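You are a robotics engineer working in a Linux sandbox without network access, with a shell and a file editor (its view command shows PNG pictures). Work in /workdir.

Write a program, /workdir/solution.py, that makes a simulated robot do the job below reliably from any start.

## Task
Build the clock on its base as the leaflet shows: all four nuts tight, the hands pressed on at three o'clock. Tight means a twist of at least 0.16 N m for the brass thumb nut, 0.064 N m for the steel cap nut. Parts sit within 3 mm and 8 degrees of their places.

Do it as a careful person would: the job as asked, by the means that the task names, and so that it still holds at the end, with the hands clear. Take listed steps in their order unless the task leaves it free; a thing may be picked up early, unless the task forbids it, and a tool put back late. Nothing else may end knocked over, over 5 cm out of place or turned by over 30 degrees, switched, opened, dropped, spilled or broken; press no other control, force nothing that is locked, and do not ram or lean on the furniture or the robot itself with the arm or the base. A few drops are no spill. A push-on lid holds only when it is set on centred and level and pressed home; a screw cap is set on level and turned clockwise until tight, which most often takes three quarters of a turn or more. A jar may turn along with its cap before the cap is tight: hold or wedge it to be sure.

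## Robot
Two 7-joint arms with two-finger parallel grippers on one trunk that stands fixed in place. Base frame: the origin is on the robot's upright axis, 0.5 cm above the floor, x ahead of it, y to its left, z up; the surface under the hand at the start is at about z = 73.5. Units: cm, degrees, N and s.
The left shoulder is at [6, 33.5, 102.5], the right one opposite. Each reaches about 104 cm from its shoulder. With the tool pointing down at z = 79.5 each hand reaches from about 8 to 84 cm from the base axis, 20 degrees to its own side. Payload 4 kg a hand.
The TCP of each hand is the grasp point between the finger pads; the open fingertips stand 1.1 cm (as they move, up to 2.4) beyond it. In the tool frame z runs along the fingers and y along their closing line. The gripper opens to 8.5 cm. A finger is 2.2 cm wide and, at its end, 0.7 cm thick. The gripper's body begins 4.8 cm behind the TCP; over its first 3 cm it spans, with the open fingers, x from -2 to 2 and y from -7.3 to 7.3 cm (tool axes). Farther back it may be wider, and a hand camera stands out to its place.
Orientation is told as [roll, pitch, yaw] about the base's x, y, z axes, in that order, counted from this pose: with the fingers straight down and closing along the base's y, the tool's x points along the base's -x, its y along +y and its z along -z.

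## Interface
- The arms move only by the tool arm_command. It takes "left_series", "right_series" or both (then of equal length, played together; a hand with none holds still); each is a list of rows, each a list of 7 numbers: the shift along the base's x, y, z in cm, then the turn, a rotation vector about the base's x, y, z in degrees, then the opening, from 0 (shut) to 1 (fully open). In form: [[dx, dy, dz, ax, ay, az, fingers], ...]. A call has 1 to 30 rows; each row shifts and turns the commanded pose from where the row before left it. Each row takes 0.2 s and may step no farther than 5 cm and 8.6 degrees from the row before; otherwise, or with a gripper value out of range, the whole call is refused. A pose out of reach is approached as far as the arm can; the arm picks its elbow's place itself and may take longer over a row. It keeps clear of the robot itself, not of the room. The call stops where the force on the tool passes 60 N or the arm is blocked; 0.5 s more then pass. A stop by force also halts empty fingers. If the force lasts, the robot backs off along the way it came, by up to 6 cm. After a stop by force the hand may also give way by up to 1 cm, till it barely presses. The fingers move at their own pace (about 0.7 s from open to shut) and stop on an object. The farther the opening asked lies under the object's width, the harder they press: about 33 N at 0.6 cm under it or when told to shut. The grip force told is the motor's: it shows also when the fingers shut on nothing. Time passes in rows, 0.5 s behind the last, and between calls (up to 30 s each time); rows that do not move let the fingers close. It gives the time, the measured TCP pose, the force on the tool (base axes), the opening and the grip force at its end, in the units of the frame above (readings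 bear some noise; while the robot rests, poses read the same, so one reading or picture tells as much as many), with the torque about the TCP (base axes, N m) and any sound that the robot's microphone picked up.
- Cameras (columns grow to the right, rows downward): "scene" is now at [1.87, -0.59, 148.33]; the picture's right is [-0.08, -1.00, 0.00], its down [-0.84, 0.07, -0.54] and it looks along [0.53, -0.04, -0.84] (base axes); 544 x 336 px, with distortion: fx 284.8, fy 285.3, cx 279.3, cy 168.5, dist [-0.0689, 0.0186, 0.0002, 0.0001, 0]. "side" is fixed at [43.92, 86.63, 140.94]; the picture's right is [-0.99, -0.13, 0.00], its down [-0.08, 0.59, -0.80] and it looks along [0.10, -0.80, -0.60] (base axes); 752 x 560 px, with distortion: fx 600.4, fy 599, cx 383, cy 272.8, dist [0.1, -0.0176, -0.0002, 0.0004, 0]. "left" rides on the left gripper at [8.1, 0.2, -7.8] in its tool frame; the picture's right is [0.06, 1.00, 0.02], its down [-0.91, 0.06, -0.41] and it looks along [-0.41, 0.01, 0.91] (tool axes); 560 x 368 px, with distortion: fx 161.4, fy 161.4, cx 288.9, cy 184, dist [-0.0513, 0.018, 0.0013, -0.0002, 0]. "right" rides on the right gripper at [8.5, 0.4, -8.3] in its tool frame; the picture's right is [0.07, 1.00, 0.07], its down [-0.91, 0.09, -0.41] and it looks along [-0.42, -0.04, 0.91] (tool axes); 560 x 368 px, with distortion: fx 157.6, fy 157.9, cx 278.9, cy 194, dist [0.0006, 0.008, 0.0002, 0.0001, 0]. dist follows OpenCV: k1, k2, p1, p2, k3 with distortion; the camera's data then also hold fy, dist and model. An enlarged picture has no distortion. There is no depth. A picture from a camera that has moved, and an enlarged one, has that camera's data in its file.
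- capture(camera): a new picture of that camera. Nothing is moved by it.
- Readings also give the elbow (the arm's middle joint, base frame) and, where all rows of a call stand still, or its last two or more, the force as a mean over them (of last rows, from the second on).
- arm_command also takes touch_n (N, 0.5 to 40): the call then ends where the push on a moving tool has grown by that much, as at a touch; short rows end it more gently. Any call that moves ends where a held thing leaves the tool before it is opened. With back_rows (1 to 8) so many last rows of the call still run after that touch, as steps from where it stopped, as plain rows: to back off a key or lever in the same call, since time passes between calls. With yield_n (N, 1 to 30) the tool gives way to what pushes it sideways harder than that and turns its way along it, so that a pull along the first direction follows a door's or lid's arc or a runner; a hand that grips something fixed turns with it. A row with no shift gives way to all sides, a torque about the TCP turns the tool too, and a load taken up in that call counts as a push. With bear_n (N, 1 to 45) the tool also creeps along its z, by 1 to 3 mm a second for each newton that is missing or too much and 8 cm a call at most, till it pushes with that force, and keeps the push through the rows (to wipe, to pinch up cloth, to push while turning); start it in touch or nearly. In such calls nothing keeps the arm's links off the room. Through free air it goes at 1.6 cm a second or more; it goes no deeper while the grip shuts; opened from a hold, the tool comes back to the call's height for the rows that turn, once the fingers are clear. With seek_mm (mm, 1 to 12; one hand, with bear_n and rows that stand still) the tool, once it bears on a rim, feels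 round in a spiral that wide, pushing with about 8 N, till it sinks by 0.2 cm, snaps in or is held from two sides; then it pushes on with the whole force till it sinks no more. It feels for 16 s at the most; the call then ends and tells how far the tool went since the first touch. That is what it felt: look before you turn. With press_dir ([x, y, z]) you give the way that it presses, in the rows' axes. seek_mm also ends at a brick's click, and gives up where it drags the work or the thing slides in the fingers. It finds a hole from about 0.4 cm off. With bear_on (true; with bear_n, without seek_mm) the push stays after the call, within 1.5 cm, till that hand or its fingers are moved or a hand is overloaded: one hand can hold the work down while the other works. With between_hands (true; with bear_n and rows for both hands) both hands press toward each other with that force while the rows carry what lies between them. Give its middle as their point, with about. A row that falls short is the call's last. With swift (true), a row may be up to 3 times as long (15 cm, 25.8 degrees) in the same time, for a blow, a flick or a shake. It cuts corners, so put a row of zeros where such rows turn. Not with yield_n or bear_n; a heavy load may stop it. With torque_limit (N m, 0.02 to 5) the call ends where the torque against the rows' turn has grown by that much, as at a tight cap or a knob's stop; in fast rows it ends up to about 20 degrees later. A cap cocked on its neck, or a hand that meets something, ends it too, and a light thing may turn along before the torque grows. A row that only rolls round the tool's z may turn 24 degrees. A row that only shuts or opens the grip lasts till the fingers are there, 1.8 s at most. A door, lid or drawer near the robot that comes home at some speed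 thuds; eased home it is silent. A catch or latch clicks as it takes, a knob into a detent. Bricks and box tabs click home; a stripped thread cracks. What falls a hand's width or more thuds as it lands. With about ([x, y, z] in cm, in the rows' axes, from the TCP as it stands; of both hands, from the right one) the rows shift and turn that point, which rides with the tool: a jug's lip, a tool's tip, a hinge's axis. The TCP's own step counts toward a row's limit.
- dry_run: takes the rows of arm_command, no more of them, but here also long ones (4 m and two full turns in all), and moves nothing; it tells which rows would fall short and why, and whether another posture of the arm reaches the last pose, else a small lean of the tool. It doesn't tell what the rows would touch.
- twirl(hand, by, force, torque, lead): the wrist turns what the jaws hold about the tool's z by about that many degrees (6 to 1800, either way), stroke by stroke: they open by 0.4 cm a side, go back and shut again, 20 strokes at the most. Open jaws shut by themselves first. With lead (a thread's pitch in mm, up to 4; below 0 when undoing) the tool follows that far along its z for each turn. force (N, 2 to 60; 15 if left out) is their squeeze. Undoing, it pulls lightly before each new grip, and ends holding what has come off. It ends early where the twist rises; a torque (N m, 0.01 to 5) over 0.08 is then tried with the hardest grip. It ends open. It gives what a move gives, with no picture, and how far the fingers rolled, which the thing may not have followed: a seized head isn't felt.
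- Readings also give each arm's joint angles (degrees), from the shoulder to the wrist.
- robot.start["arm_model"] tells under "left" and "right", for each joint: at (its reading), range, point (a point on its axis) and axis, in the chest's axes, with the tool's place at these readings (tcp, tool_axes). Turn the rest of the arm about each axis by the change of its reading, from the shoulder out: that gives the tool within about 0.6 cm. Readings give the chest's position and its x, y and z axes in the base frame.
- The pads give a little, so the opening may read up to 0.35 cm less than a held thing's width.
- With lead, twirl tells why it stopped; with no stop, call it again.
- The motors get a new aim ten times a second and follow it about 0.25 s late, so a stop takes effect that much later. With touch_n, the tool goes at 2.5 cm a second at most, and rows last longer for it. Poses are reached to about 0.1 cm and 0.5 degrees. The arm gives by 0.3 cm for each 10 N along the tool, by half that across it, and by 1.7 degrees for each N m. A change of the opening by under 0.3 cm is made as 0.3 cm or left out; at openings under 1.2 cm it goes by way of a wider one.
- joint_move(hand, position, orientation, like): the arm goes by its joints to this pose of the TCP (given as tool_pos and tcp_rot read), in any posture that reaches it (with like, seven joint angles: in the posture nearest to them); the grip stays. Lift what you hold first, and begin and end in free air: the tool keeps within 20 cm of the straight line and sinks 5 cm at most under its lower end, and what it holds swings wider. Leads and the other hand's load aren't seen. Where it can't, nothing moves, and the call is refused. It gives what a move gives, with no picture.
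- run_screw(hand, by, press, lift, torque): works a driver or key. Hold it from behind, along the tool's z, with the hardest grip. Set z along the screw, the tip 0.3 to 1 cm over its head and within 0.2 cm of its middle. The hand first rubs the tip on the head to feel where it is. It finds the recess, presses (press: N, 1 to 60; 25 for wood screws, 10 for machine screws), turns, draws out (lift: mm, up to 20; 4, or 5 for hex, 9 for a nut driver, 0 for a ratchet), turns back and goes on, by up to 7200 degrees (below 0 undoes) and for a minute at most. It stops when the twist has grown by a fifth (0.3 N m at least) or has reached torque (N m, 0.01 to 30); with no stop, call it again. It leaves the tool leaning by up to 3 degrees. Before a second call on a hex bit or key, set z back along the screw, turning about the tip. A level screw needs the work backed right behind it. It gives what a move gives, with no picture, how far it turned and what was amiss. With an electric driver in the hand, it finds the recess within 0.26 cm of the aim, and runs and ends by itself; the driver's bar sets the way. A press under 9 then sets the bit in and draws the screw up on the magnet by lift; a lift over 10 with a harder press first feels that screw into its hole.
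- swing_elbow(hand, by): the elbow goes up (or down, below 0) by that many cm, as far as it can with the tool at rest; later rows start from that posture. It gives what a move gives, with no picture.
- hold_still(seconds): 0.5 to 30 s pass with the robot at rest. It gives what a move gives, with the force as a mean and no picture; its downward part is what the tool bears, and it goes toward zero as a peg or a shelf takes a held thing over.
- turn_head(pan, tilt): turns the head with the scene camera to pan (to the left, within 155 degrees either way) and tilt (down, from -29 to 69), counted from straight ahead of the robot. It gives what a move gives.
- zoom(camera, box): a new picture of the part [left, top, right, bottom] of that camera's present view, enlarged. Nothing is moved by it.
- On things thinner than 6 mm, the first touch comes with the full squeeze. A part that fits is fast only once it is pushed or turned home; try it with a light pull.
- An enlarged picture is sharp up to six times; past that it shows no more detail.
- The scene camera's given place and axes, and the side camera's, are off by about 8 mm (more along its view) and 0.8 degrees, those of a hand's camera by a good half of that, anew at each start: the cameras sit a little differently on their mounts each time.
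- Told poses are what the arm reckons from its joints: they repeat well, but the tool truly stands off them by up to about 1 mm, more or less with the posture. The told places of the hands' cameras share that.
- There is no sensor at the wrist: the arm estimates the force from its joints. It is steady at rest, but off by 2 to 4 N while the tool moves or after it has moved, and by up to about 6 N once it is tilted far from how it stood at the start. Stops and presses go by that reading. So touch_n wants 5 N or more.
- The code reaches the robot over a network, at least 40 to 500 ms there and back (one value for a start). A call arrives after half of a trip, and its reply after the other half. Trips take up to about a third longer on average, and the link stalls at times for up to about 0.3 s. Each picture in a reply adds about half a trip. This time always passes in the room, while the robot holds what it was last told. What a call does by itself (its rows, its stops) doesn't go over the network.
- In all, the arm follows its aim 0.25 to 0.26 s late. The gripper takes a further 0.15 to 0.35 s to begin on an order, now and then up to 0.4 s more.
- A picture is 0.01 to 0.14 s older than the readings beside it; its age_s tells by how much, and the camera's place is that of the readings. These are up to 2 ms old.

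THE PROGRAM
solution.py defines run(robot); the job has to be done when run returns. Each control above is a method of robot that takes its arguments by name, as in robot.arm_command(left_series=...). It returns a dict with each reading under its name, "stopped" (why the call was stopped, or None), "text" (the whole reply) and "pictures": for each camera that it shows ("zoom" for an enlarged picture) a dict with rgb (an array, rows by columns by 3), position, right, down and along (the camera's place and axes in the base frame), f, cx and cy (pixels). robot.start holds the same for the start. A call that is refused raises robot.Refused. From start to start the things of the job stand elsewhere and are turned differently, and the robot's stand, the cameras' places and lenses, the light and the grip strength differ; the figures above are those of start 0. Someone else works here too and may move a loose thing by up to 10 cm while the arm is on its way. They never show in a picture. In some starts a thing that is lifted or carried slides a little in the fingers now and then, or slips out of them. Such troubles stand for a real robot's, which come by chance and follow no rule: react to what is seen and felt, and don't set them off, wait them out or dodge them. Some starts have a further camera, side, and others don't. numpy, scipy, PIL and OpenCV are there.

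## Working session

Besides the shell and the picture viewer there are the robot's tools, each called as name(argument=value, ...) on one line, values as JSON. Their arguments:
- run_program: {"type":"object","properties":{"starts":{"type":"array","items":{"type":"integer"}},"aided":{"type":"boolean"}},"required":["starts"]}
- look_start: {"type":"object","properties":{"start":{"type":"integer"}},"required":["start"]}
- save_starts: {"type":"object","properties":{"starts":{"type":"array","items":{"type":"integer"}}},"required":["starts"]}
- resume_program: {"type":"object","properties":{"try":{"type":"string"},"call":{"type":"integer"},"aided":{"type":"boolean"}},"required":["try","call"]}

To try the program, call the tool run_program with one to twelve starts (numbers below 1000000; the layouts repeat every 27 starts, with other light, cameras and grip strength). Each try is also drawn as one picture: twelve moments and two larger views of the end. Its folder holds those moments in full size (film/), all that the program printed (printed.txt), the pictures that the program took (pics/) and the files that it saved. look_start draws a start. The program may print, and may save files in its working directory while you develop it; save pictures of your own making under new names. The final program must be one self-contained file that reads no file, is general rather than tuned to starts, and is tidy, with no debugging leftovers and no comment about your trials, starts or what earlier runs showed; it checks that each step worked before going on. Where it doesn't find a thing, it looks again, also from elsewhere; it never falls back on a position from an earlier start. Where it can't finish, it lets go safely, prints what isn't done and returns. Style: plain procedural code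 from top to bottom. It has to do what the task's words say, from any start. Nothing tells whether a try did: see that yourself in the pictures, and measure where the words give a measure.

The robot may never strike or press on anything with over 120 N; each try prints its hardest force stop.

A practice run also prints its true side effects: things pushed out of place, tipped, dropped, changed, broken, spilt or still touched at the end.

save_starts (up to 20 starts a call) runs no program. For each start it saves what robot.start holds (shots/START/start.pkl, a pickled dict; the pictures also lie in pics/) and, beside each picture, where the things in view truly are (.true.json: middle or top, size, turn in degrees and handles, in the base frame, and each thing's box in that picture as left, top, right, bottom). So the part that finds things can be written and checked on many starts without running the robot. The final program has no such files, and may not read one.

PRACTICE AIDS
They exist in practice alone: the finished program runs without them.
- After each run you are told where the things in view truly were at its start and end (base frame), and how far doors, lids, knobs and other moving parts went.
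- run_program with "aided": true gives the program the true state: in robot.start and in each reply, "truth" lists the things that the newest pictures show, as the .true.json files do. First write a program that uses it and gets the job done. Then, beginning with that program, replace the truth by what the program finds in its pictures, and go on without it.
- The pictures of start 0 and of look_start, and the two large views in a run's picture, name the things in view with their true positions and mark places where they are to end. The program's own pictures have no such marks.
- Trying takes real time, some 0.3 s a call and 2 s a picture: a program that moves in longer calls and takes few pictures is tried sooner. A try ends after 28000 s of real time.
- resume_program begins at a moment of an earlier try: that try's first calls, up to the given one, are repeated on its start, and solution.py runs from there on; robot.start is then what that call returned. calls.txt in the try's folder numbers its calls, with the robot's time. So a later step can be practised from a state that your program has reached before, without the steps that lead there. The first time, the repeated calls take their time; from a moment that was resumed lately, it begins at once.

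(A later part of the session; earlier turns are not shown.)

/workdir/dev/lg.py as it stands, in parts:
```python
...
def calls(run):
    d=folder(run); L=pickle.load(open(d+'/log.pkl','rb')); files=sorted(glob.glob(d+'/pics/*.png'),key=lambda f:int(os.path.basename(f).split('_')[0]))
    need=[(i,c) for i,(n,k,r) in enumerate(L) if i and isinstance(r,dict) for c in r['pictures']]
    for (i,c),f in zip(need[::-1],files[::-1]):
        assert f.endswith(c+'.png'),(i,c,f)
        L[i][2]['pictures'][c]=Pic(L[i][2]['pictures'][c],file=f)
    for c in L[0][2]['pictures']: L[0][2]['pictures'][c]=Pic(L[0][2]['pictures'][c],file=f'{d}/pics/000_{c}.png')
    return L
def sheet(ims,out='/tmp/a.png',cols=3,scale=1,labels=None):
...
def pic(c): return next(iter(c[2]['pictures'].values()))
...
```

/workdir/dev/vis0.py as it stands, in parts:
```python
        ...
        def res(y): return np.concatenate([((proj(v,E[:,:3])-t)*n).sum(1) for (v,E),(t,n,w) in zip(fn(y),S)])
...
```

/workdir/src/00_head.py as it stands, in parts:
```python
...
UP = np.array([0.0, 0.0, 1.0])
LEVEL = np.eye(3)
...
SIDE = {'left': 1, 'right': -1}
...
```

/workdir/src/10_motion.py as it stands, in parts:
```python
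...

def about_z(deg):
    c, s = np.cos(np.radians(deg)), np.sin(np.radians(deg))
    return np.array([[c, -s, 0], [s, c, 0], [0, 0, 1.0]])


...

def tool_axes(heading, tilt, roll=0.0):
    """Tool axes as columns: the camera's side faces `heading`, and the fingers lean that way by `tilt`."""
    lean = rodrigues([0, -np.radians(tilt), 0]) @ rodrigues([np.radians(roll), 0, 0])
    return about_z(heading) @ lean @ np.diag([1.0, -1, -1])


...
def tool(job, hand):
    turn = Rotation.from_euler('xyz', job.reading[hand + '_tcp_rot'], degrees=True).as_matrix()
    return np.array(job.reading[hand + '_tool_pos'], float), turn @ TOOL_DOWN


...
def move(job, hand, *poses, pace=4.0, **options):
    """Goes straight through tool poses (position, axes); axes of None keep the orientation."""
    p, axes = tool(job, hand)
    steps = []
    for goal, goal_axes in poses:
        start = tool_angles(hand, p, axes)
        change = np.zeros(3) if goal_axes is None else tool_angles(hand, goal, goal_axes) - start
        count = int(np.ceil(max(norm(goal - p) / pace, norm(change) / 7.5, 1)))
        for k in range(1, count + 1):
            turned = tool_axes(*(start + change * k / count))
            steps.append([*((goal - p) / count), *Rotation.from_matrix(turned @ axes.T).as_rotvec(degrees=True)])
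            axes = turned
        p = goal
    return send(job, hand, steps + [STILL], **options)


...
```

View /tmp/a.png

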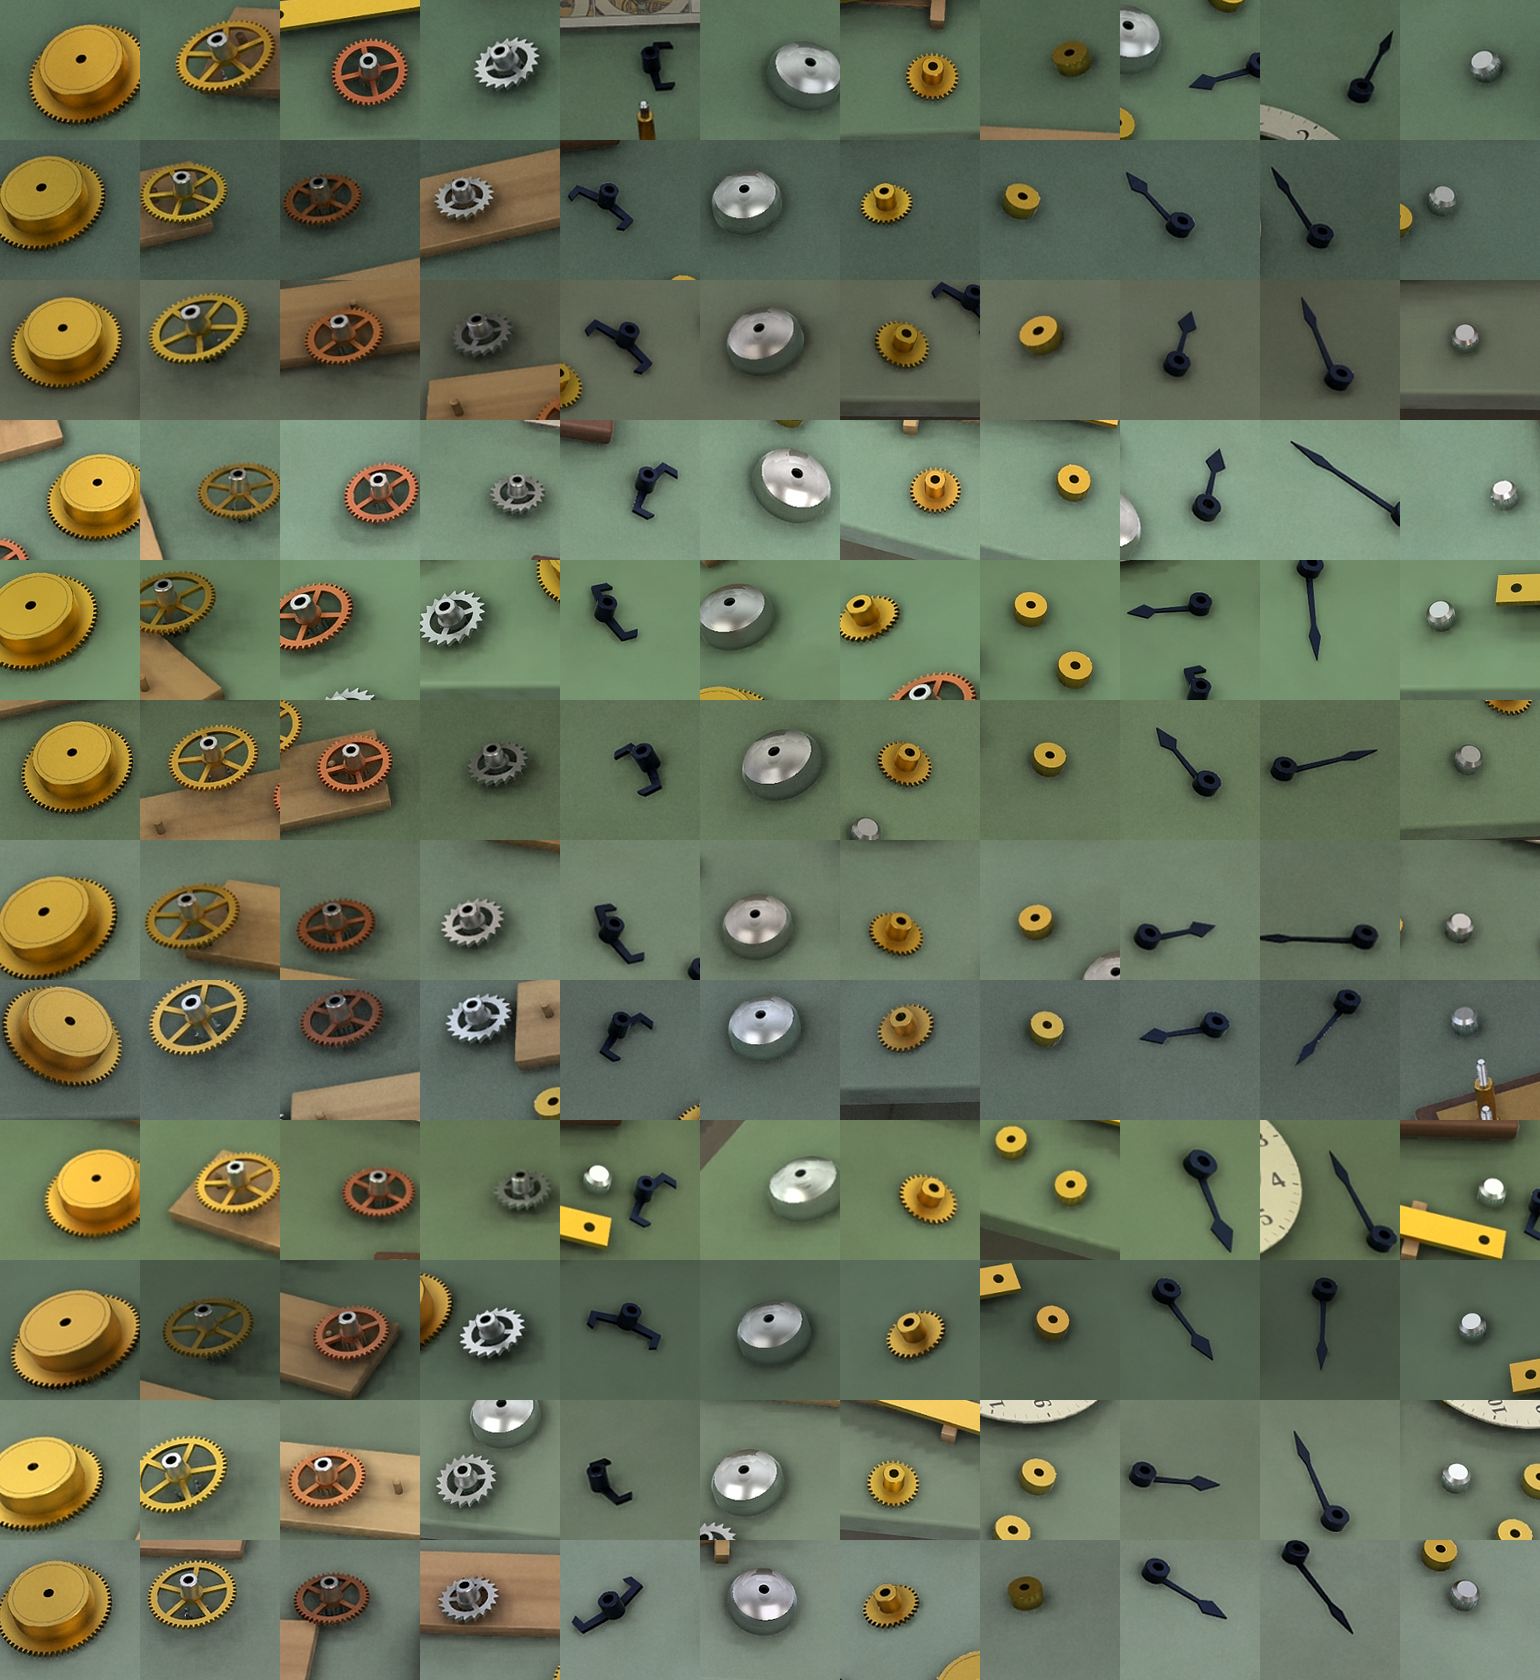

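```bash
cd /workdir && python3 - <<'E'
import sys; sys.path.insert(0,'dev')
from lg import *
L=calls('12_34'); idx=[i for i,c in enumerate(L) if c[0] in('zoom','capture') and c[1]['camera']=='left']
sheet([pic(L[i])['rgb'] for i in idx[:6]+idx[12:18]],cols=4,scale=.8,labels=idx[:6]+idx[12:18]); print('ok')
E
cat dev/geo.py | head -60
```

```text
ok
import sys; sys.path.insert(0,'dev')
from vis0 import *; from lg import *
np.set_printoptions(precision=4,suppress=True,linewidth=150)
L=load(6); D={e['tag']:e for e in L}
T={}
for e in L:
    for t in e['truth'] or []: T.setdefault(t['name'],t)
PL=poly([(13.3,7.55),(-13.3,7.55),(-13.3,-7.55),(13.3,-7.55)],0,0.4)
C={}
for h in ('left','right'):
    full=[view_of(D[f'{h}base{k}']['pic']) for k in range(4)]; zs=[view_of(D[f'{h}basez{k}']['pic']) for k in range(4)]
    x=np.r_[np.zeros(6),52.3,-4.9,75.5,92]
    for V,sg in ((full,(4,4,3,3,2,2,1.5,1,1)),(full+zs,(2,1.5,1))):
        x,q=fit(lambda x:[(mounted(v,x[:6]),placed(PL,x[6:9],yawm(x[9]))) for v in V],x,[.5,.5,.5,.01,.01,.01,1,1,1,3],sg)
    C[h]=x[:6]
    if __name__=='__main__': print(h,x,np.round(q,2))
if __name__=='__main__':
  M={'spring barrel':[(.32,2.0),(2.52,2.0),(2.25,2),(3.4,.4),(3.63,.4)],'centre wheel':[(.33,4),(.55,4),(2.25,2.7),(2.65,2.7),(2.85,2.7),(.72,2.7)],'copper third wheel':[(.31,2.6),(.55,2.6),(1.85,1.3),(2.22,1.3),(2.45,1.3)],
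  'steel escape wheel':[(.3,2.4),(.5,2.4),(1.13,1.2),(.7,1.2)],'clock bell':[(.36,2.1),(2.4,0)],'steel cap nut':[(.62,1.4),(.87,1.15)],'small hour wheel':[(.33,1.6),(.68,1.6),(1.45,.3),(1.65,.3)],'brass thumb nut':[(.33,1.1),(1.1,1.1)],'dial ring':[(7.8,1.5),(5.3,1.5)]}
  ims=[]
  for n,cs in M.items():
    V=[view_of(D[f'{n}z{k}']['pic'],C[D[f'{n}{k}']['cam']]) for k in range(3)]
    t=min((t for t in D[f'{n}0']['truth'] if t['name']==n),key=lambda t:np.linalg.norm(proj(V[0],t['centre'])-[280,184])); p0=np.array([*t['centre'][:2],73.27])
    top=[c for c in cs if c[1]==cs[0][1]]
    x,q=fit(lambda x:[(v,placed(np.vstack([circle(x[3+i],c[1],48) for i,c in enumerate(top)]),x[:3],np.eye(3))) for v in V],np.r_[p0,[c[0] for c in top]],[.3]*3+[.05]*len(top),(6,5,4,3,2,1.5,1))
    print(n,x[:3]-p0,x[3:],np.round(q,2)); Es=[placed(circle(x[3+i],c[1],48),x[:3],np.eye(3)) for i,c in enumerate(top)]
    for c in cs[len(top):]:
        y,q=fit(lambda y:[(v,placed(circle(y[0],y[1],200),x[:3],np.eye(3))) for v in V],np.array(c),[.1,.2],(4,3,2,1.5,1)); print('    ',c,y,np.round(q,2)); Es.append(placed(circle(*y,100),x[:3],np.eye(3)))
  def ortho(v,c,yaw,z,w,hh,res):
    u,vv=np.meshgrid(np.arange(-w,w,res),np.arange(hh,-hh,-res)); P=np.stack([u,vv,0*u],-1)@yawm(yaw).T+[c[0],c[1],z]
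    im=(255*(samp(v['rgb'],proj(v,P))/255.)**.6).astype(np.uint8)
    im[(abs(u-np.round(u*2)/2)<res/2)&(abs(vv-np.round(vv*10)/10)<res/2)|(abs(vv-np.round(vv*2)/2)<res/2)&(abs(u-np.round(u*10)/10)<res/2)]=(255,0,0)
    return im
  for n,z,add in (('black anchor',.3,90),('short hour hand',.2,0),('long minute hand',.2,90)):
    t=T[n]
    for k in (0,2):
        v=view_of(D[f'{n}z{k}']['pic'],C[D[f'{n}{k}']['cam']]); ims.append(ortho(v,t['centre'],t['yaw']+add,73.27+z,4.2,1.3,.01))
  sheet(ims,'/tmp/a.png',2)
  ims=[]
  for psi,op in ((0,0),(0,8.5),(90,0),(90,2.3),(90,5),(90,8.5)):
    e=D[f'otherz{psi}_{op}']; v=view_of(e['pic'],C['left']); c=np.array(e['read']['right_tool_pos']); res=.03
    w=11 if psi==0 else 8
    u,vv=np.meshgrid(np.arange(-w,w,res) if psi else np.arange(-6.5,11,res),np.arange(15,-3.5,-res)); P=np.stack([u,0*u,vv],-1)+c
    im=(255*(samp(v['rgb'],proj(v,P))/255.)**.6).astype(np.uint8)
    im[(abs(u-np.round(u))<res)&(abs(vv-np.round(vv))<res)]=(255,0,0); im[(abs(u)<res*2)&(abs(vv)<res*2)]=(255,255,0); ims.append(im)
  print(v['o']-c)
  sheet(ims,'/tmp/b.png',3)
```

View /tmp/a.png

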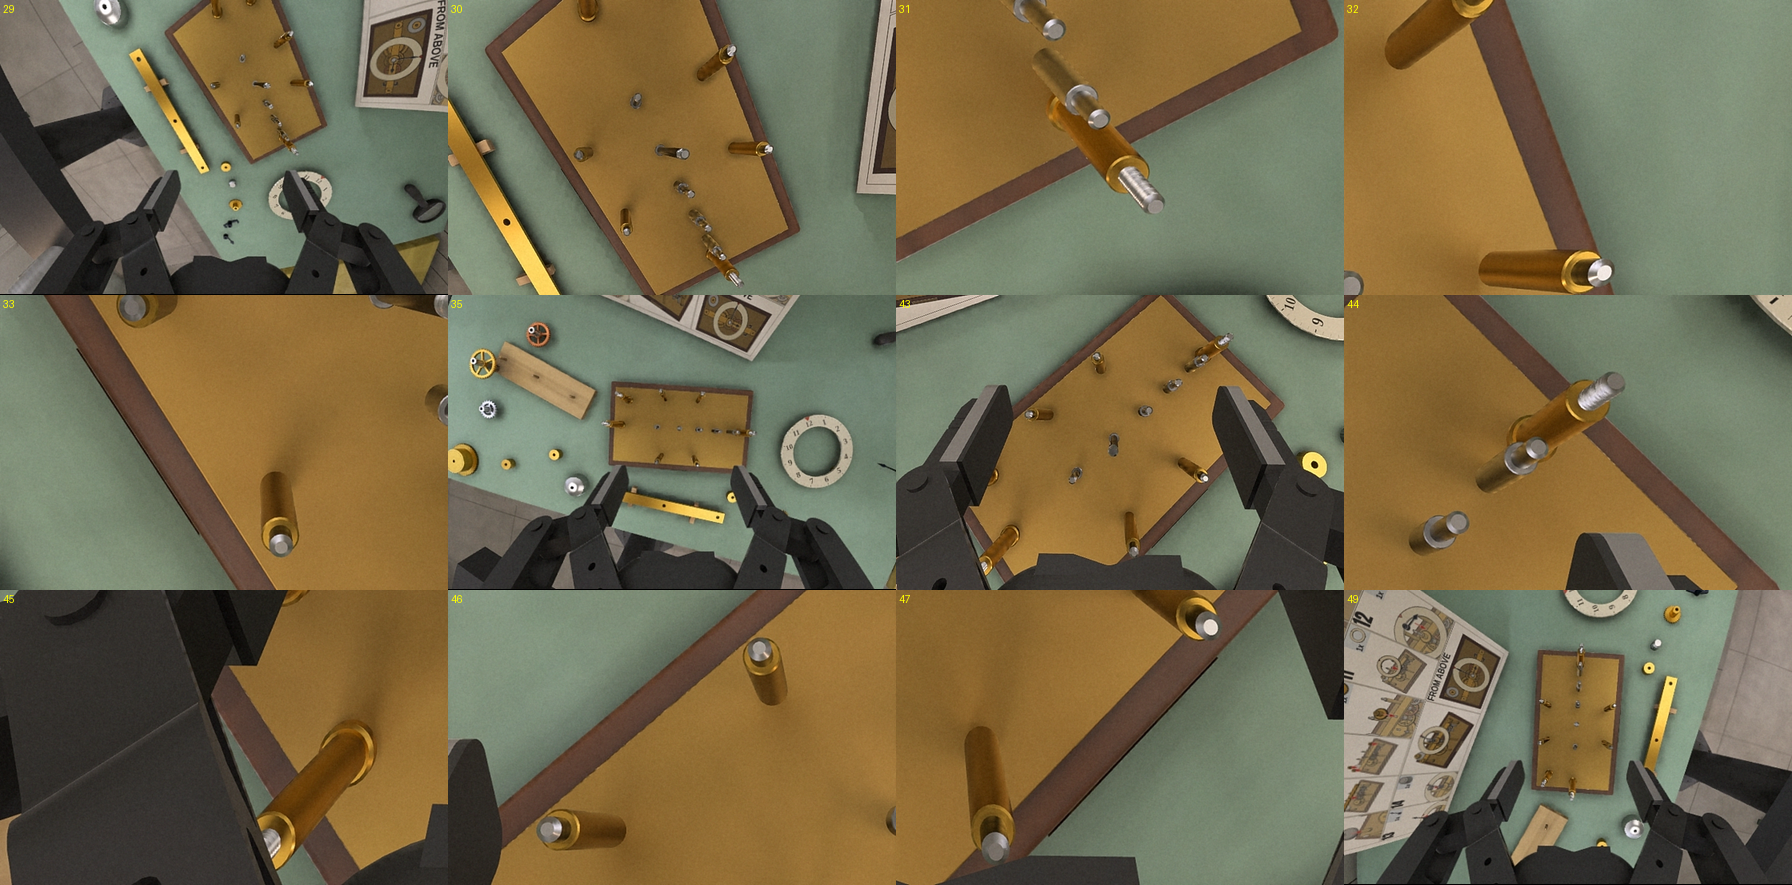

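```bash
cd /workdir && cat > src/05_geometry.py <<'E'
# ---------------------------------------------------------------- geometry

def about_z(deg):
    c, s = np.cos(np.radians(deg)), np.sin(np.radians(deg))
    return np.array([[c, -s, 0], [s, c, 0], [0, 0, 1.0]])


def rodrigues(vector):
    return cv2.Rodrigues(np.asarray(vector, float))[0]


def wrap(deg):
    return (deg + 180) % 360 - 180


def bearing(vector):
    return np.degrees(np.arctan2(vector[1], vector[0]))


def lean_of(axes):
    return np.degrees(np.arccos(np.clip(axes[2, 2], -1, 1)))


def chain(first, second):
    """A pose is (position, axes as columns); this gives `second`, told in the frame `first`, in the outer frame."""
    return first[0] + first[1] @ second[0], first[1] @ second[1]


def inverse(pose):
    return -pose[1].T @ pose[0], pose[1].T


def placed(pose, points):
    return np.asarray(points, float) @ pose[1].T + pose[0]


def circle(radius, z, count=24, middle=(0, 0)):
    """Points on a level circle, each followed by its tangent."""
    a = (np.arange(count) + 0.5) * 2 * np.pi / count
    return np.column_stack([middle[0] + radius * np.cos(a), middle[1] + radius * np.sin(a), np.full(count, z),
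                            -np.sin(a), np.cos(a), np.zeros(count)])


def line(a, b, count):
    a, b = np.array(a, float), np.array(b, float)
    along = (np.arange(count)[:, None] + 0.5) / count
    return np.hstack([a + (b - a) * along, np.tile((b - a) / norm(b - a), (count, 1))])


def mirrored(corners, z, step):
    """Points on a level polyline and on its mirror image across the x axis."""
    half = np.vstack([line((*a, z), (*b, z), max(1, round(norm(np.subtract(a, b)) / step)))
                      for a, b in zip(corners, corners[1:])])
    return np.vstack([half, half * [1, -1, 1, 1, -1, 1]])


def rectangle(x, y, z, step):
    return mirrored([(x, 0), (x, y), (-x, y), (-x, 0)], z, step)


E
python3 - <<'E'
s=open('/workdir/src/10_motion.py').read()
a=s.index('def about_z'); b=s.index('def tool_axes')
open('/workdir/src/10_motion.py','w').write(s[:a]+s[b:])
E
cat > src/07_kit.py <<'E'
# ---------------------------------------------------------------- the kit (cm)

BRASS, COPPER, STEEL, BLACK, PALE, NOT_BRASS, NOT_BLACK, NOT_PALE = range(8, 16)
BORE = 0.335


def shape(edges, drums=(), **patches):
    """What a thing looks like: sharp edges, upright cylinders (x, y, radius, bottom, top) and coloured points."""
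    colours = dict(brass=BRASS, copper=COPPER, steel=STEEL, black=BLACK, pale=PALE,
                   not_brass=NOT_BRASS, not_black=NOT_BLACK, not_pale=NOT_PALE)
    return SimpleNamespace(edges=np.vstack(edges), drums=np.array(drums, float).reshape(-1, 5),
                           patches=[(colours[name], np.vstack(points)[:, :3]) for name, points in patches.items()])


def wheel_shape(height, level, inner, outer, metal):
    return shape([circle(BORE, height), circle(0.57, height), circle(inner, level, 48), circle(outer, level, 32)],
                 [(0, 0, 0.62, level, height - 0.06)], black=[circle(0.1, height, 4)],
                 **{metal: [circle(inner + 0.17, level)]})


def hand_shape(neck, wide, half_width, tip):
    blade = [(0.8, 0.22), (neck, 0.15), (wide, half_width), (tip, 0)]
    beside = [(1.8, 0.6), (neck, 0.55), (wide, half_width + 0.35), (tip + 0.6, 0.05)]
    return shape([circle(BORE, 0.9, 16), circle(0.75, 0.9, 32), mirrored(blade, 0.15, 0.15)], [(0, 0, 0.75, 0, 0.9)],
                 black=[circle(0.55, 0.9, 8), line((0.8, 0, 0.1), (tip - 0.4, 0, 0.1), 16),
                        circle(0.6 * half_width, 0.1, 6, (wide + 0.1, 0))], not_black=[mirrored(beside, 0.1, 0.3)])


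# Pins of the base: x, y, tip, shoulder, radius under the shoulder. x points to three o'clock, y to twelve.
PINS = {
    'centre': (0, 0, 12.55, 2.45, 0.45), 'barrel': (-4.44, 0, 5.32, 2.4, 0.45), 'third': (3.64, 0, 7.5, 4.4, 0.45),
    'escape': (6.9, 0, 7.5, 4.95, 0.45), 'anchor': (9.88, 0, 7.5, 5.85, 0.45), 'bell': (-10.47, 5.0, 8.2, 6.3, 0.58),
    'three': (11.77, 0, 9.5, 7.55, 0.58), 'nine': (-11.77, 0, 9.5, 7.55, 0.58),
    'one': (3.3, 5.7, 8.95, 7.9, 0.47), 'five': (3.3, -5.7, 8.95, 7.9, 0.47),
    'seven': (-3.3, -5.7, 8.95, 7.9, 0.47), 'eleven': (-3.3, 5.7, 8.95, 7.9, 0.47),
}
PLATE = 2.25
ANCHOR_ARM = [(-0.27, 0.6), (0.12, 2.35), (1.2, 2.33), (1.48, 1.83), (0.5, 1.87), (0.3, 0.55)]

# Each shape has its origin at the foot of its axis.
SHAPES = {
    'base': shape([rectangle(13.3, 7.55, PLATE, 0.6)],
                  [(x, y, r, PLATE, shoulder) for x, y, _, shoulder, r in PINS.values() if shoulder > 3],
                  brass=[rectangle(12.6, 6.9, PLATE, 2), rectangle(8, 3, PLATE, 3)],
                  not_brass=[rectangle(14, 8.2, 2, 2)]),
    'pin': shape([circle(0.19, 0), circle(0.295, -0.11)], [(0, 0, 0.295, -0.7, -0.11)]),
    'barrel': shape([circle(BORE, 2), circle(2.29, 2, 48), circle(2.6, 2, 32), circle(3.62, 0.35, 32)],
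                    [(0, 0, 2.72, 0.35, 1.85)], brass=[circle(1.2, 2), circle(2, 2)], black=[circle(0.1, 2, 4)]),
    'centre wheel': wheel_shape(4.0, 2.7, 2.3, 2.8, 'brass'),
    'third wheel': wheel_shape(2.6, 1.3, 1.86, 2.4, 'copper'),
    'escape wheel': wheel_shape(2.4, 1.2, 1.14, 1.6, 'steel'),
    'anchor': shape([circle(BORE, 1.5, 16), circle(0.6, 1.5, 32), mirrored(ANCHOR_ARM, 0.25, 0.12)],
                    [(0, 0, 0.62, 0, 1.45)], not_black=[mirrored([(1.1, 0.9), (1.1, 1.4)], 0.2, 0.2),
                                                        mirrored([(-0.6, 1.2), (-0.2, 2.8), (1.6, 2.8)], 0.2, 0.4)],
                    black=[circle(0.45, 1.4, 6), mirrored([(0, 0.6), (0.3, 2.1), (1.3, 2.1)], 0.2, 0.25)]),
    'bell': shape([circle(0.355, 2.1, 32), circle(2.4, 0, 64)], [(0, 0, 2.2, 0, 0.7), (0, 0, 1.7, 0.7, 1.5)],
                  steel=[circle(0.7, 2.05, 8), circle(1.3, 1.8, 12)], black=[circle(0.1, 2.1, 4)]),
    'bridge': shape([rectangle(13.1, 1.1, 0.5, 0.5)] + [circle(BORE, 0.5, 24, (x, 0)) for x in (-11.77, 0, 11.77)],
                    brass=[rectangle(12.7, 0.65, 0.5, 1.5)], not_brass=[rectangle(13.9, 1.9, 0.3, 1.5)]),
    'thumb nut': shape([circle(BORE, 1.1), circle(1.1, 1.1, 48)], [(0, 0, 1.1, 0, 1.1)],
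                       brass=[circle(0.75, 1.1, 12)], not_brass=[circle(1.55, 0.5)], black=[circle(0.1, 1.1, 4)]),
    'hour wheel': shape([circle(BORE, 1.6), circle(0.7, 1.6, 32), circle(1.58, 0.3, 32)], [(0, 0, 0.75, 0.3, 1.55)],
                        brass=[circle(1.25, 0.3)], black=[circle(0.1, 1.6, 4)]),
    'dial': shape([circle(7.82, 1.5, 96), circle(5.33, 1.5, 72)], pale=[circle(5.7, 1.5), circle(7.4, 1.5)],
                  not_pale=[circle(4.4, 1.5), circle(8.7, 1.5)]),
    'hour hand': hand_shape(3.1, 3.7, 0.62, 5.05),
    'minute hand': hand_shape(4.5, 5.35, 0.38, 7.15),
    'cap nut': shape([circle(0.65, 1.4, 40), circle(0.89, 1.11)], [(0, 0, 0.88, 0, 1.11)],
                     steel=[circle(0.1, 1.4, 4), circle(0.4, 1.4, 6)]),
}


E
cat > src/20_vision.py <<'E'
# ---------------------------------------------------------------- pictures

def make_view(picture, mount, fingers=()):
    """A picture with its camera's data; `fingers` are sets of corners of solids that hide what is behind them."""
    u, _, vt = np.linalg.svd(np.column_stack([picture['right'], picture['down'], picture['along']]))
    view = mounted(SimpleNamespace(
        rgb=picture['rgb'], told=(np.array(picture['position'], float), u @ vt), dist=picture.get('dist'),
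        focal=np.array([picture['f'], picture.get('fy', picture['f'])]),
        middle=np.array([picture['cx'], picture['cy']]), layers={}), mount)
    view.clear = np.ones(view.rgb.shape[:2], np.float32)
    for corners in fingers:
        cv2.fillConvexPoly(view.clear, cv2.convexHull(project(view, corners).round().astype(np.int32)), 0)
    view.gx, view.gy = gradients(view.rgb, view.clear, 1.0)
    return view


def gradients(rgb, clear, blur):
    soft = cv2.GaussianBlur(np.sqrt(rgb.astype(np.float32) + 4), (0, 0), blur)
    return [cv2.Sobel(soft, cv2.CV_32F, *order) * clear[..., None] / 8 for order in ((1, 0), (0, 1))]


def mounted(view, mount):
    """The view with its camera shifted and turned, in the camera's own axes, from where it is told to be."""
    origin, axes = chain(view.told, (mount[:3], rodrigues(mount[3:])))
    return SimpleNamespace(**{**vars(view), 'origin': origin, 'axes': axes})


def project(view, points):
    local = (np.asarray(points, float) - view.origin) @ view.axes
    xy = local[..., :2] / np.maximum(local[..., 2:], 0.5)
    if view.dist is not None:
        k1, k2, p1, p2, k3 = view.dist
        r2 = np.minimum((xy * xy).sum(-1, keepdims=True), 8)
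        xy = xy * (1 + r2 * (k1 + r2 * (k2 + r2 * k3)) + 2 * (xy @ [[p2], [p1]])) + r2 * [p2, p1]
    return xy * view.focal + view.middle


def sight(view, pixels):
    """Unit rays through pixels."""
    xy = (np.asarray(pixels, float) - view.middle) / view.focal
    if view.dist is not None:
        xy = cv2.undistortPointsIter(xy.reshape(-1, 1, 2), LEVEL, np.array(view.dist, float), None, None,
                                     (cv2.TERM_CRITERIA_COUNT, 30, 0)).reshape(xy.shape)
    rays = np.concatenate([xy, np.ones_like(xy[..., :1])], -1) @ view.axes.T
    return rays / norm(rays, axis=-1, keepdims=True)


def at_height(view, pixels, z):
    rays = sight(view, pixels)
    return view.origin + rays * (z - view.origin[2]) / np.minimum(rays[..., 2:], -0.05)


def pixels_per_cm(view, point):
    return view.focal[0] / max(1.0, (point - view.origin) @ view.axes[:, 2])


def sample(image, pixels):
    pixels = np.asarray(pixels, np.float32)
    values = cv2.remap(image, pixels.reshape(-1, pixels.shape[-2], 2), None, cv2.INTER_LINEAR)
    return values.reshape(pixels.shape[:-1] + image.shape[2:])


def outline(view, form, pose):
    """The edges of a shape that the camera can see, as points with their tangents."""
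    eye = (view.origin - pose[0]) @ pose[1]
    edges = form.edges
    if len(form.drums):
        x, y, radius, low, high = form.drums.T
        toward = np.arctan2(eye[1] - y, eye[0] - x)
        half = np.arccos(radius / np.maximum(np.hypot(eye[0] - x, eye[1] - y), radius))
        sides = [np.column_stack([x + radius * np.cos(a), y + radius * np.sin(a), low + (high - low) * k,
                                  0 * x, 0 * x, 1 + 0 * x])[half > 1.2]
                 for a in (toward - half, toward + half) for k in (0.2, 0.4, 0.6, 0.8)]
        edges = np.vstack([edges] + sides)
        start, ray = edges[:, None, :3], (eye - edges[:, :3])[:, None]
        offset = start[..., :2] - form.drums[:, :2]
        ends = np.sort([(z - start[..., 2]) / ray[..., 2] for z in (low + 0.01, high - 0.01)], axis=0)
        nearest = -(offset * ray[..., :2]).sum(-1) / ((ray[..., :2] ** 2).sum(-1) + 1e-9)
        nearest = np.clip(nearest, np.maximum(ends[0], 0), ends[1])
        hidden = (ends[1] > 0) & (norm(offset + nearest[..., None] * ray[..., :2], axis=-1) < radius - 0.01)
        edges = edges[~hidden.any(1)]
    return np.hstack([placed(pose, edges[:, :3]), edges[:, 3:] @ pose[1].T])


def edge_pixels(view, edges):
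    """Where edge points fall in the picture, and their normals there."""
    pixels = project(view, edges[:, :3])
    along = project(view, edges[:, :3] + 0.01 * edges[:, 3:]) - pixels
    return pixels, along[:, ::-1] * [1, -1] / (norm(along, axis=1, keepdims=True) + 1e-12)


def across(gx, gy, nx, ny):
    """By how much the colour changes faster across an edge than along it."""
    return np.maximum(norm(gx * nx + gy * ny, axis=-1) - norm(gx * ny - gy * nx, axis=-1), 0)


def ramp(value, low, high):
    return np.clip((value - low) / (high - low), 0, 1)


def layers_of(view, shrink):
    """Edge strength in eight directions, then how well each pixel suits each colour name."""
    if shrink not in view.layers:
        rgb, clear = [cv2.resize(image, None, fx=1 / shrink, fy=1 / shrink, interpolation=cv2.INTER_AREA)
                      for image in (view.rgb, view.clear)]
        clear = cv2.erode(clear, np.ones((3, 3)))
        gx, gy = gradients(rgb, clear, 0.7)
        strength = np.array([across(gx, gy, float(np.cos(a)), float(np.sin(a))) for a in np.arange(8) * np.pi / 8])
        r, g, b = np.log(cv2.GaussianBlur(rgb.astype(np.float32), (0, 0), 0.6) + 6).transpose(2, 0, 1)
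        light = np.maximum(r, g) - np.median(g[clear >= clear.max()])
        brass = ramp(g - b, 0.4, 0.7) * ramp(r - g, -0.1, 0.02) * ramp(r - g - 0.75 * (g - b), 0.1, -0.1)
        copper = ramp(r - g, 0.25, 0.45) * ramp(r - g - 0.75 * (g - b), -0.05, 0.15)
        steel = ramp(abs(r - b), 0.45, 0.25) * ramp(light, -0.8, -0.5) * ramp(
            np.maximum(r - g - np.median(r - g), light / 4), 0, 0.08)
        black = ramp(light, -0.35, -0.8)
        pale = ramp(abs(r - b), 0.6, 0.4) * ramp(r - np.percentile(r, 30), 0.25, 0.5)
        colours = np.array([brass, copper, steel, black, pale, 1 - brass, 1 - black, 1 - pale]) * clear
        view.layers[shrink] = np.pad(np.concatenate([strength / (strength + 0.3), colours]),
                                     ((0, 0), (MARGIN, MARGIN), (MARGIN, MARGIN))).astype(np.float32)
    return view.layers[shrink]


MARGIN = 90


def search(view, form, pose, reach, detail=14):
    """Slides a shape up to `reach` cm over the picture, seen at about `detail` pixels a cm; gives (score, pose)."""
    edges = outline(view, form, pose)
    middle = edges[:, :3].mean(0)
    scale = pixels_per_cm(view, middle)
    shrink = max(1, round(scale / detail))
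    layers = layers_of(view, shrink)
    half = int(min(reach * scale / shrink + 1, MARGIN / 2 - 1))
    windows = np.lib.stride_tricks.sliding_window_view(layers, (2 * half + 1,) * 2, axis=(1, 2))

    def mean_of(layer, pixels):
        corner = np.round((pixels + 0.5) / shrink - 0.5).astype(int) + MARGIN - half
        column, row = np.clip(corner, 0, np.array(windows.shape[2:0:-1]) - 1).T
        return windows[layer, row, column].mean(0)

    pixels, normals = edge_pixels(view, edges)
    score = mean_of(np.round(np.arctan2(normals[:, 1], normals[:, 0]) * 8 / np.pi).astype(int) % 8, pixels)
    for colour, points in form.patches:
        score *= 0.2 + 0.8 * mean_of(colour, project(view, placed(pose, points)))
    row, column = np.unravel_index(score.argmax(), score.shape)
    found = at_height(view, project(view, middle) + shrink * np.array([column - half, row - half]), middle[2])
    return float(score[row, column]), (pose[0] + found - middle, pose[1])


def snap(view, edges, spread):
    """The nearest clear edge in the picture for each edge point: its pixel, normal and weight."""
    pixels, normals = edge_pixels(view, edges)
    steps = np.arange(-int(6 * spread + 2), int(6 * spread + 2) + 1) * 0.5
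    probes = pixels[:, None] + steps[:, None] * normals[:, None]
    s = across(sample(view.gx, probes), sample(view.gy, probes), normals[:, None, :1], normals[:, None, 1:])
    mid = s[:, 1:-1]
    weight = (mid >= s[:, :-2]) * (mid > s[:, 2:]) * mid / (mid + 0.15) * np.exp(-0.5 * (steps[1:-1] / spread) ** 2)
    rows, best = np.arange(len(s)), weight.argmax(1)
    a, b, c = s[rows, best], s[rows, best + 1], s[rows, best + 2]
    shift = steps[best + 1] + 0.25 * np.clip((c - a) / np.maximum(2 * b - a - c, 1e-6), -1, 1)
    return pixels + shift[:, None] * normals, normals, weight[rows, best]


def agreement(view, form, pose):
    """How well the visible part of a shape's outline lies on edges of the picture, from 0 to 1."""
    edges = outline(view, form, pose)
    seen = sample(view.clear, project(view, edges[:, :3]))
    return float((snap(view, edges, 1.5)[2] * seen).sum() / max(seen.sum(), 0.4 * len(seen)))


def nudged(pose, change, pivot):
    """The pose shifted by change[:3] and turned by change[3:] about a point of its own."""
    axes = rodrigues(change[3:]) @ pose[1]
    return pose[0] + change[:3] + (pose[1] - axes) @ pivot, axes


def refine(views, form, pose, doubt, spreads=(4, 3, 2, 1.5, 1.2)):
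    """Fits a shape's pose to the edges in the views; `doubt` is how far each shift and turn may be off."""
    pivot = form.edges[:, :3].mean(0)
    change, prior = np.zeros(6), np.diag(1 / np.square(doubt))
    for spread in spreads:
        now = nudged(pose, change, pivot)
        slopes, misses, weights = [], [], []
        for view in views:
            edges = outline(view, form, now)
            local = placed(inverse(now), edges[:, :3])
            found, normals, weight = snap(view, edges, spread)
            off = np.array([((project(view, placed(nudged(pose, change + d, pivot), local)) - found) * normals).sum(1)
                            for d in 1e-4 * np.eye(7, 6, -1)])
            slopes.append((off[1:] - off[0]).T / 1e-4)
            misses.append(off[0])
            weights.append(weight)
        slope, miss, weight, step = np.vstack(slopes), np.concatenate(misses), np.concatenate(weights), np.zeros(6)
        for _ in range(4):
            w = weight / (1 + ((miss + slope @ step) / (0.6 * spread)) ** 2)
            step = np.linalg.solve(slope.T @ (slope * w[:, None]) + prior, -slope.T @ (w * miss) - prior @ change)
        change = change + step
    pose = nudged(pose, change, pivot)
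    return np.mean([agreement(view, form, pose) for view in views]), pose


def best_of(results):
    return max(results, key=lambda result: result[0], default=(0.0, None))


def fingertip(opening):
    """How far the fingertips stand beyond the TCP."""
    return np.sqrt(5.715 ** 2 - (opening / 2 - 0.55) ** 2) - 3.265


def finger_solids(pose, opening):
    """Corners of convex solids that cover the gripper: pads, links and palm."""
    gap, tip = opening / 2 - 0.05, fingertip(opening) + 0.05
    sections = [(1.15, [(gap, tip), (gap + 0.8, tip), (gap + 1.45, tip - 0.6), (gap + 1.45, tip - 4), (gap, tip - 4)]),
                (1.8, [(gap, tip - 3.6), (gap + 3.1, tip - 4.4), (6.5 + gap / 3.5, -6.5 - gap / 2), (gap, tip - 5.2)]),
                (2.0, [(gap, tip - 4.3), (gap + 1.4, tip - 4.3), (2.0, -7.5), (0.6, -7.5)]),
                (2.0, [(0, -4.8), (2.2, -4.8), (4.2, -8), (0, -8)])]
    return [placed(pose, [(x, side * y, z) for y, z in corners for x in (-half, half)])
            for half, corners in sections for side in (-1, 1)]


E
cat > dev/env.py <<'E'
import sys,glob,time; sys.path.insert(0,'/workdir/dev')
from lg import *
for _f in sorted(glob.glob('/workdir/src/*.py')): exec(compile(open(_f).read(),_f,'exec'),globals())
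np.set_printoptions(precision=3,suppress=True,linewidth=200)
Z6=np.zeros(6)
KIND={'spring barrel':'barrel','centre wheel':'centre wheel','copper third wheel':'third wheel','steel escape wheel':'escape wheel','black anchor':'anchor','clock bell':'bell','small hour wheel':'hour wheel','brass thumb nut':'thumb nut','short hour hand':'hour hand','long minute hand':'minute hand','steel cap nut':'cap nut','brass bridge':'bridge','dial ring':'dial','clock base':'base'}
def tpose(t):
    k=KIND[t['name']]; yaw=t['yaw']+{'anchor':180,'minute hand':90}.get(k,0); off={'anchor':.43,'hour hand':2.13,'minute hand':3.2}.get(k,0)
    return np.r_[t['centre'][:2],t['foot_top_z'][0]]-about_z(yaw)[:,0]*off,about_z(yaw)
def crop(v,Es,P,half,size=200):
    c=project(v,P); sc=size/2/(half*pixels_per_cm(v,P)); M=np.array([[sc,0,size/2-sc*c[0]],[0,sc,size/2-sc*c[1]]])
    im=cv2.warpAffine((v.rgb*(.6+.4*v.clear[...,None])+(1-v.clear[...,None])*[0,0,60]).astype(np.uint8),M,(size,size),flags=cv2.INTER_CUBIC)
    for E in Es:
        for u in project(v,E[:,:3])*sc+M[:,2]:
            x,y=int(round(u[0])),int(round(u[1]))
            if 0<=x<size and 0<=y<size: im[y,x]=(255,0,255)
    return im
def draw(v,Es):
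    im=(v.rgb*(.6+.4*v.clear[...,None])+(1-v.clear[...,None])*[0,0,60]).astype(np.uint8)
    for E in Es:
        for u in project(v,E[:,:3]):
            x,y=int(round(u[0])),int(round(u[1]))
            if 0<=x<im.shape[1] and 0<=y<im.shape[0]: im[y:y+2,x:x+1]=(255,0,255)
    return im
def reading_at(L,i):
    while not(isinstance(L[i][2],dict) and 'left_tool_pos' in L[i][2]): i-=1
    return L[i][2]
def view_at(L,i,mount=Z6):
    cam=L[i][1]['camera']; r=reading_at(L,i)
    return make_view(pic(L[i]),mount,finger_solids(tool(SimpleNamespace(reading=r),cam),r[cam+'_opening']) if cam in SIDE else ())
E
cat > /tmp/t.py <<'E'
import sys; sys.path.insert(0,'/workdir/dev')
from env import *
ims=[]
for s in range(28,40):
    L=calls(f'12_{s}'); T={KIND[t['name']]:tpose(t) for t in L[3][2]['truth']}; t0=time.time()
    v=view_at(L,3); form=SHAPES['base']
    cells=np.array([(x,y,74) for x in range(30,100,8) for y in range(-48,49,8)],float)
    lay=layers_of(v,1)[BRASS]; cells=cells[sample(lay,project(v,cells+UP*PLATE)+MARGIN)>.5]
    sc,pose=best_of(search(v,form,(c,about_z(a)),6) for c in cells for a in range(0,180,4))
    z=view_at(L,12); res=[]
    for flip in (0,180):
        s1,p1=best_of(search(z,form,(pose[0],pose[1]@about_z(flip+a)),1.5) for a in range(-4,5))
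        res.append(refine([z],form,p1,[.5,.5,.5,.01,.01,.03],(2,1.5,1.2)))
    s2,p2=best_of(res)
    print(s,len(cells),round(sc,2),np.array([r[0] for r in res]),p2[0]-T['base'][0],round(wrap(bearing(p2[1][:,0])-bearing(T['base'][1][:,0])),1),round(time.time()-t0,1))
    ims.append(draw(z,[outline(z,form,p2)]))
L=calls('12_34')
ims=ims[:3]+[draw(view_at(L,i),[]) for i in (29,43,44)]
sheet(ims,cols=3)
E
python3 /tmp/t.py
```

```text
28 9 0.37 [0.74  0.802] [-0.556 -1.8    1.609] -0.5 0.6
29 11 0.45 [0.747 0.811] [1.042 1.701 0.128] 0.2 0.6
30 8 0.39 [0.722 0.798] [0.847 0.333 0.641] 0.2 0.4
31 12 0.28 [0.76  0.822] [ 1.574 -1.288 -0.734] 0.1 0.6
32 11 0.41 [0.647 0.741] [1.384 1.921 1.305] 1.3 0.5
33 12 0.46 [0.761 0.823] [ 1.133  0.198 -0.296] 0.6 0.5
34 13 0.4 [0.694 0.753] [-1.636  0.518  0.353] 0.3 0.6
35 1 0.15 [0.44  0.654] [2.51  0.097 0.114] -0.4 0.2
36 11 0.47 [0.734 0.786] [ 0.896 -1.518 -0.309] -0.4 0.5
37 2 0.22 [0.736 0.828] [ 0.559  0.055 -0.338] 1.1 0.2
38 9 0.36 [0.731 0.804] [-0.755  1.4    0.418] 0.6 0.5
39 10 0.4 [0.629 0.658] [ 1.603  1.177 -0.292] 0.7 0.5
```

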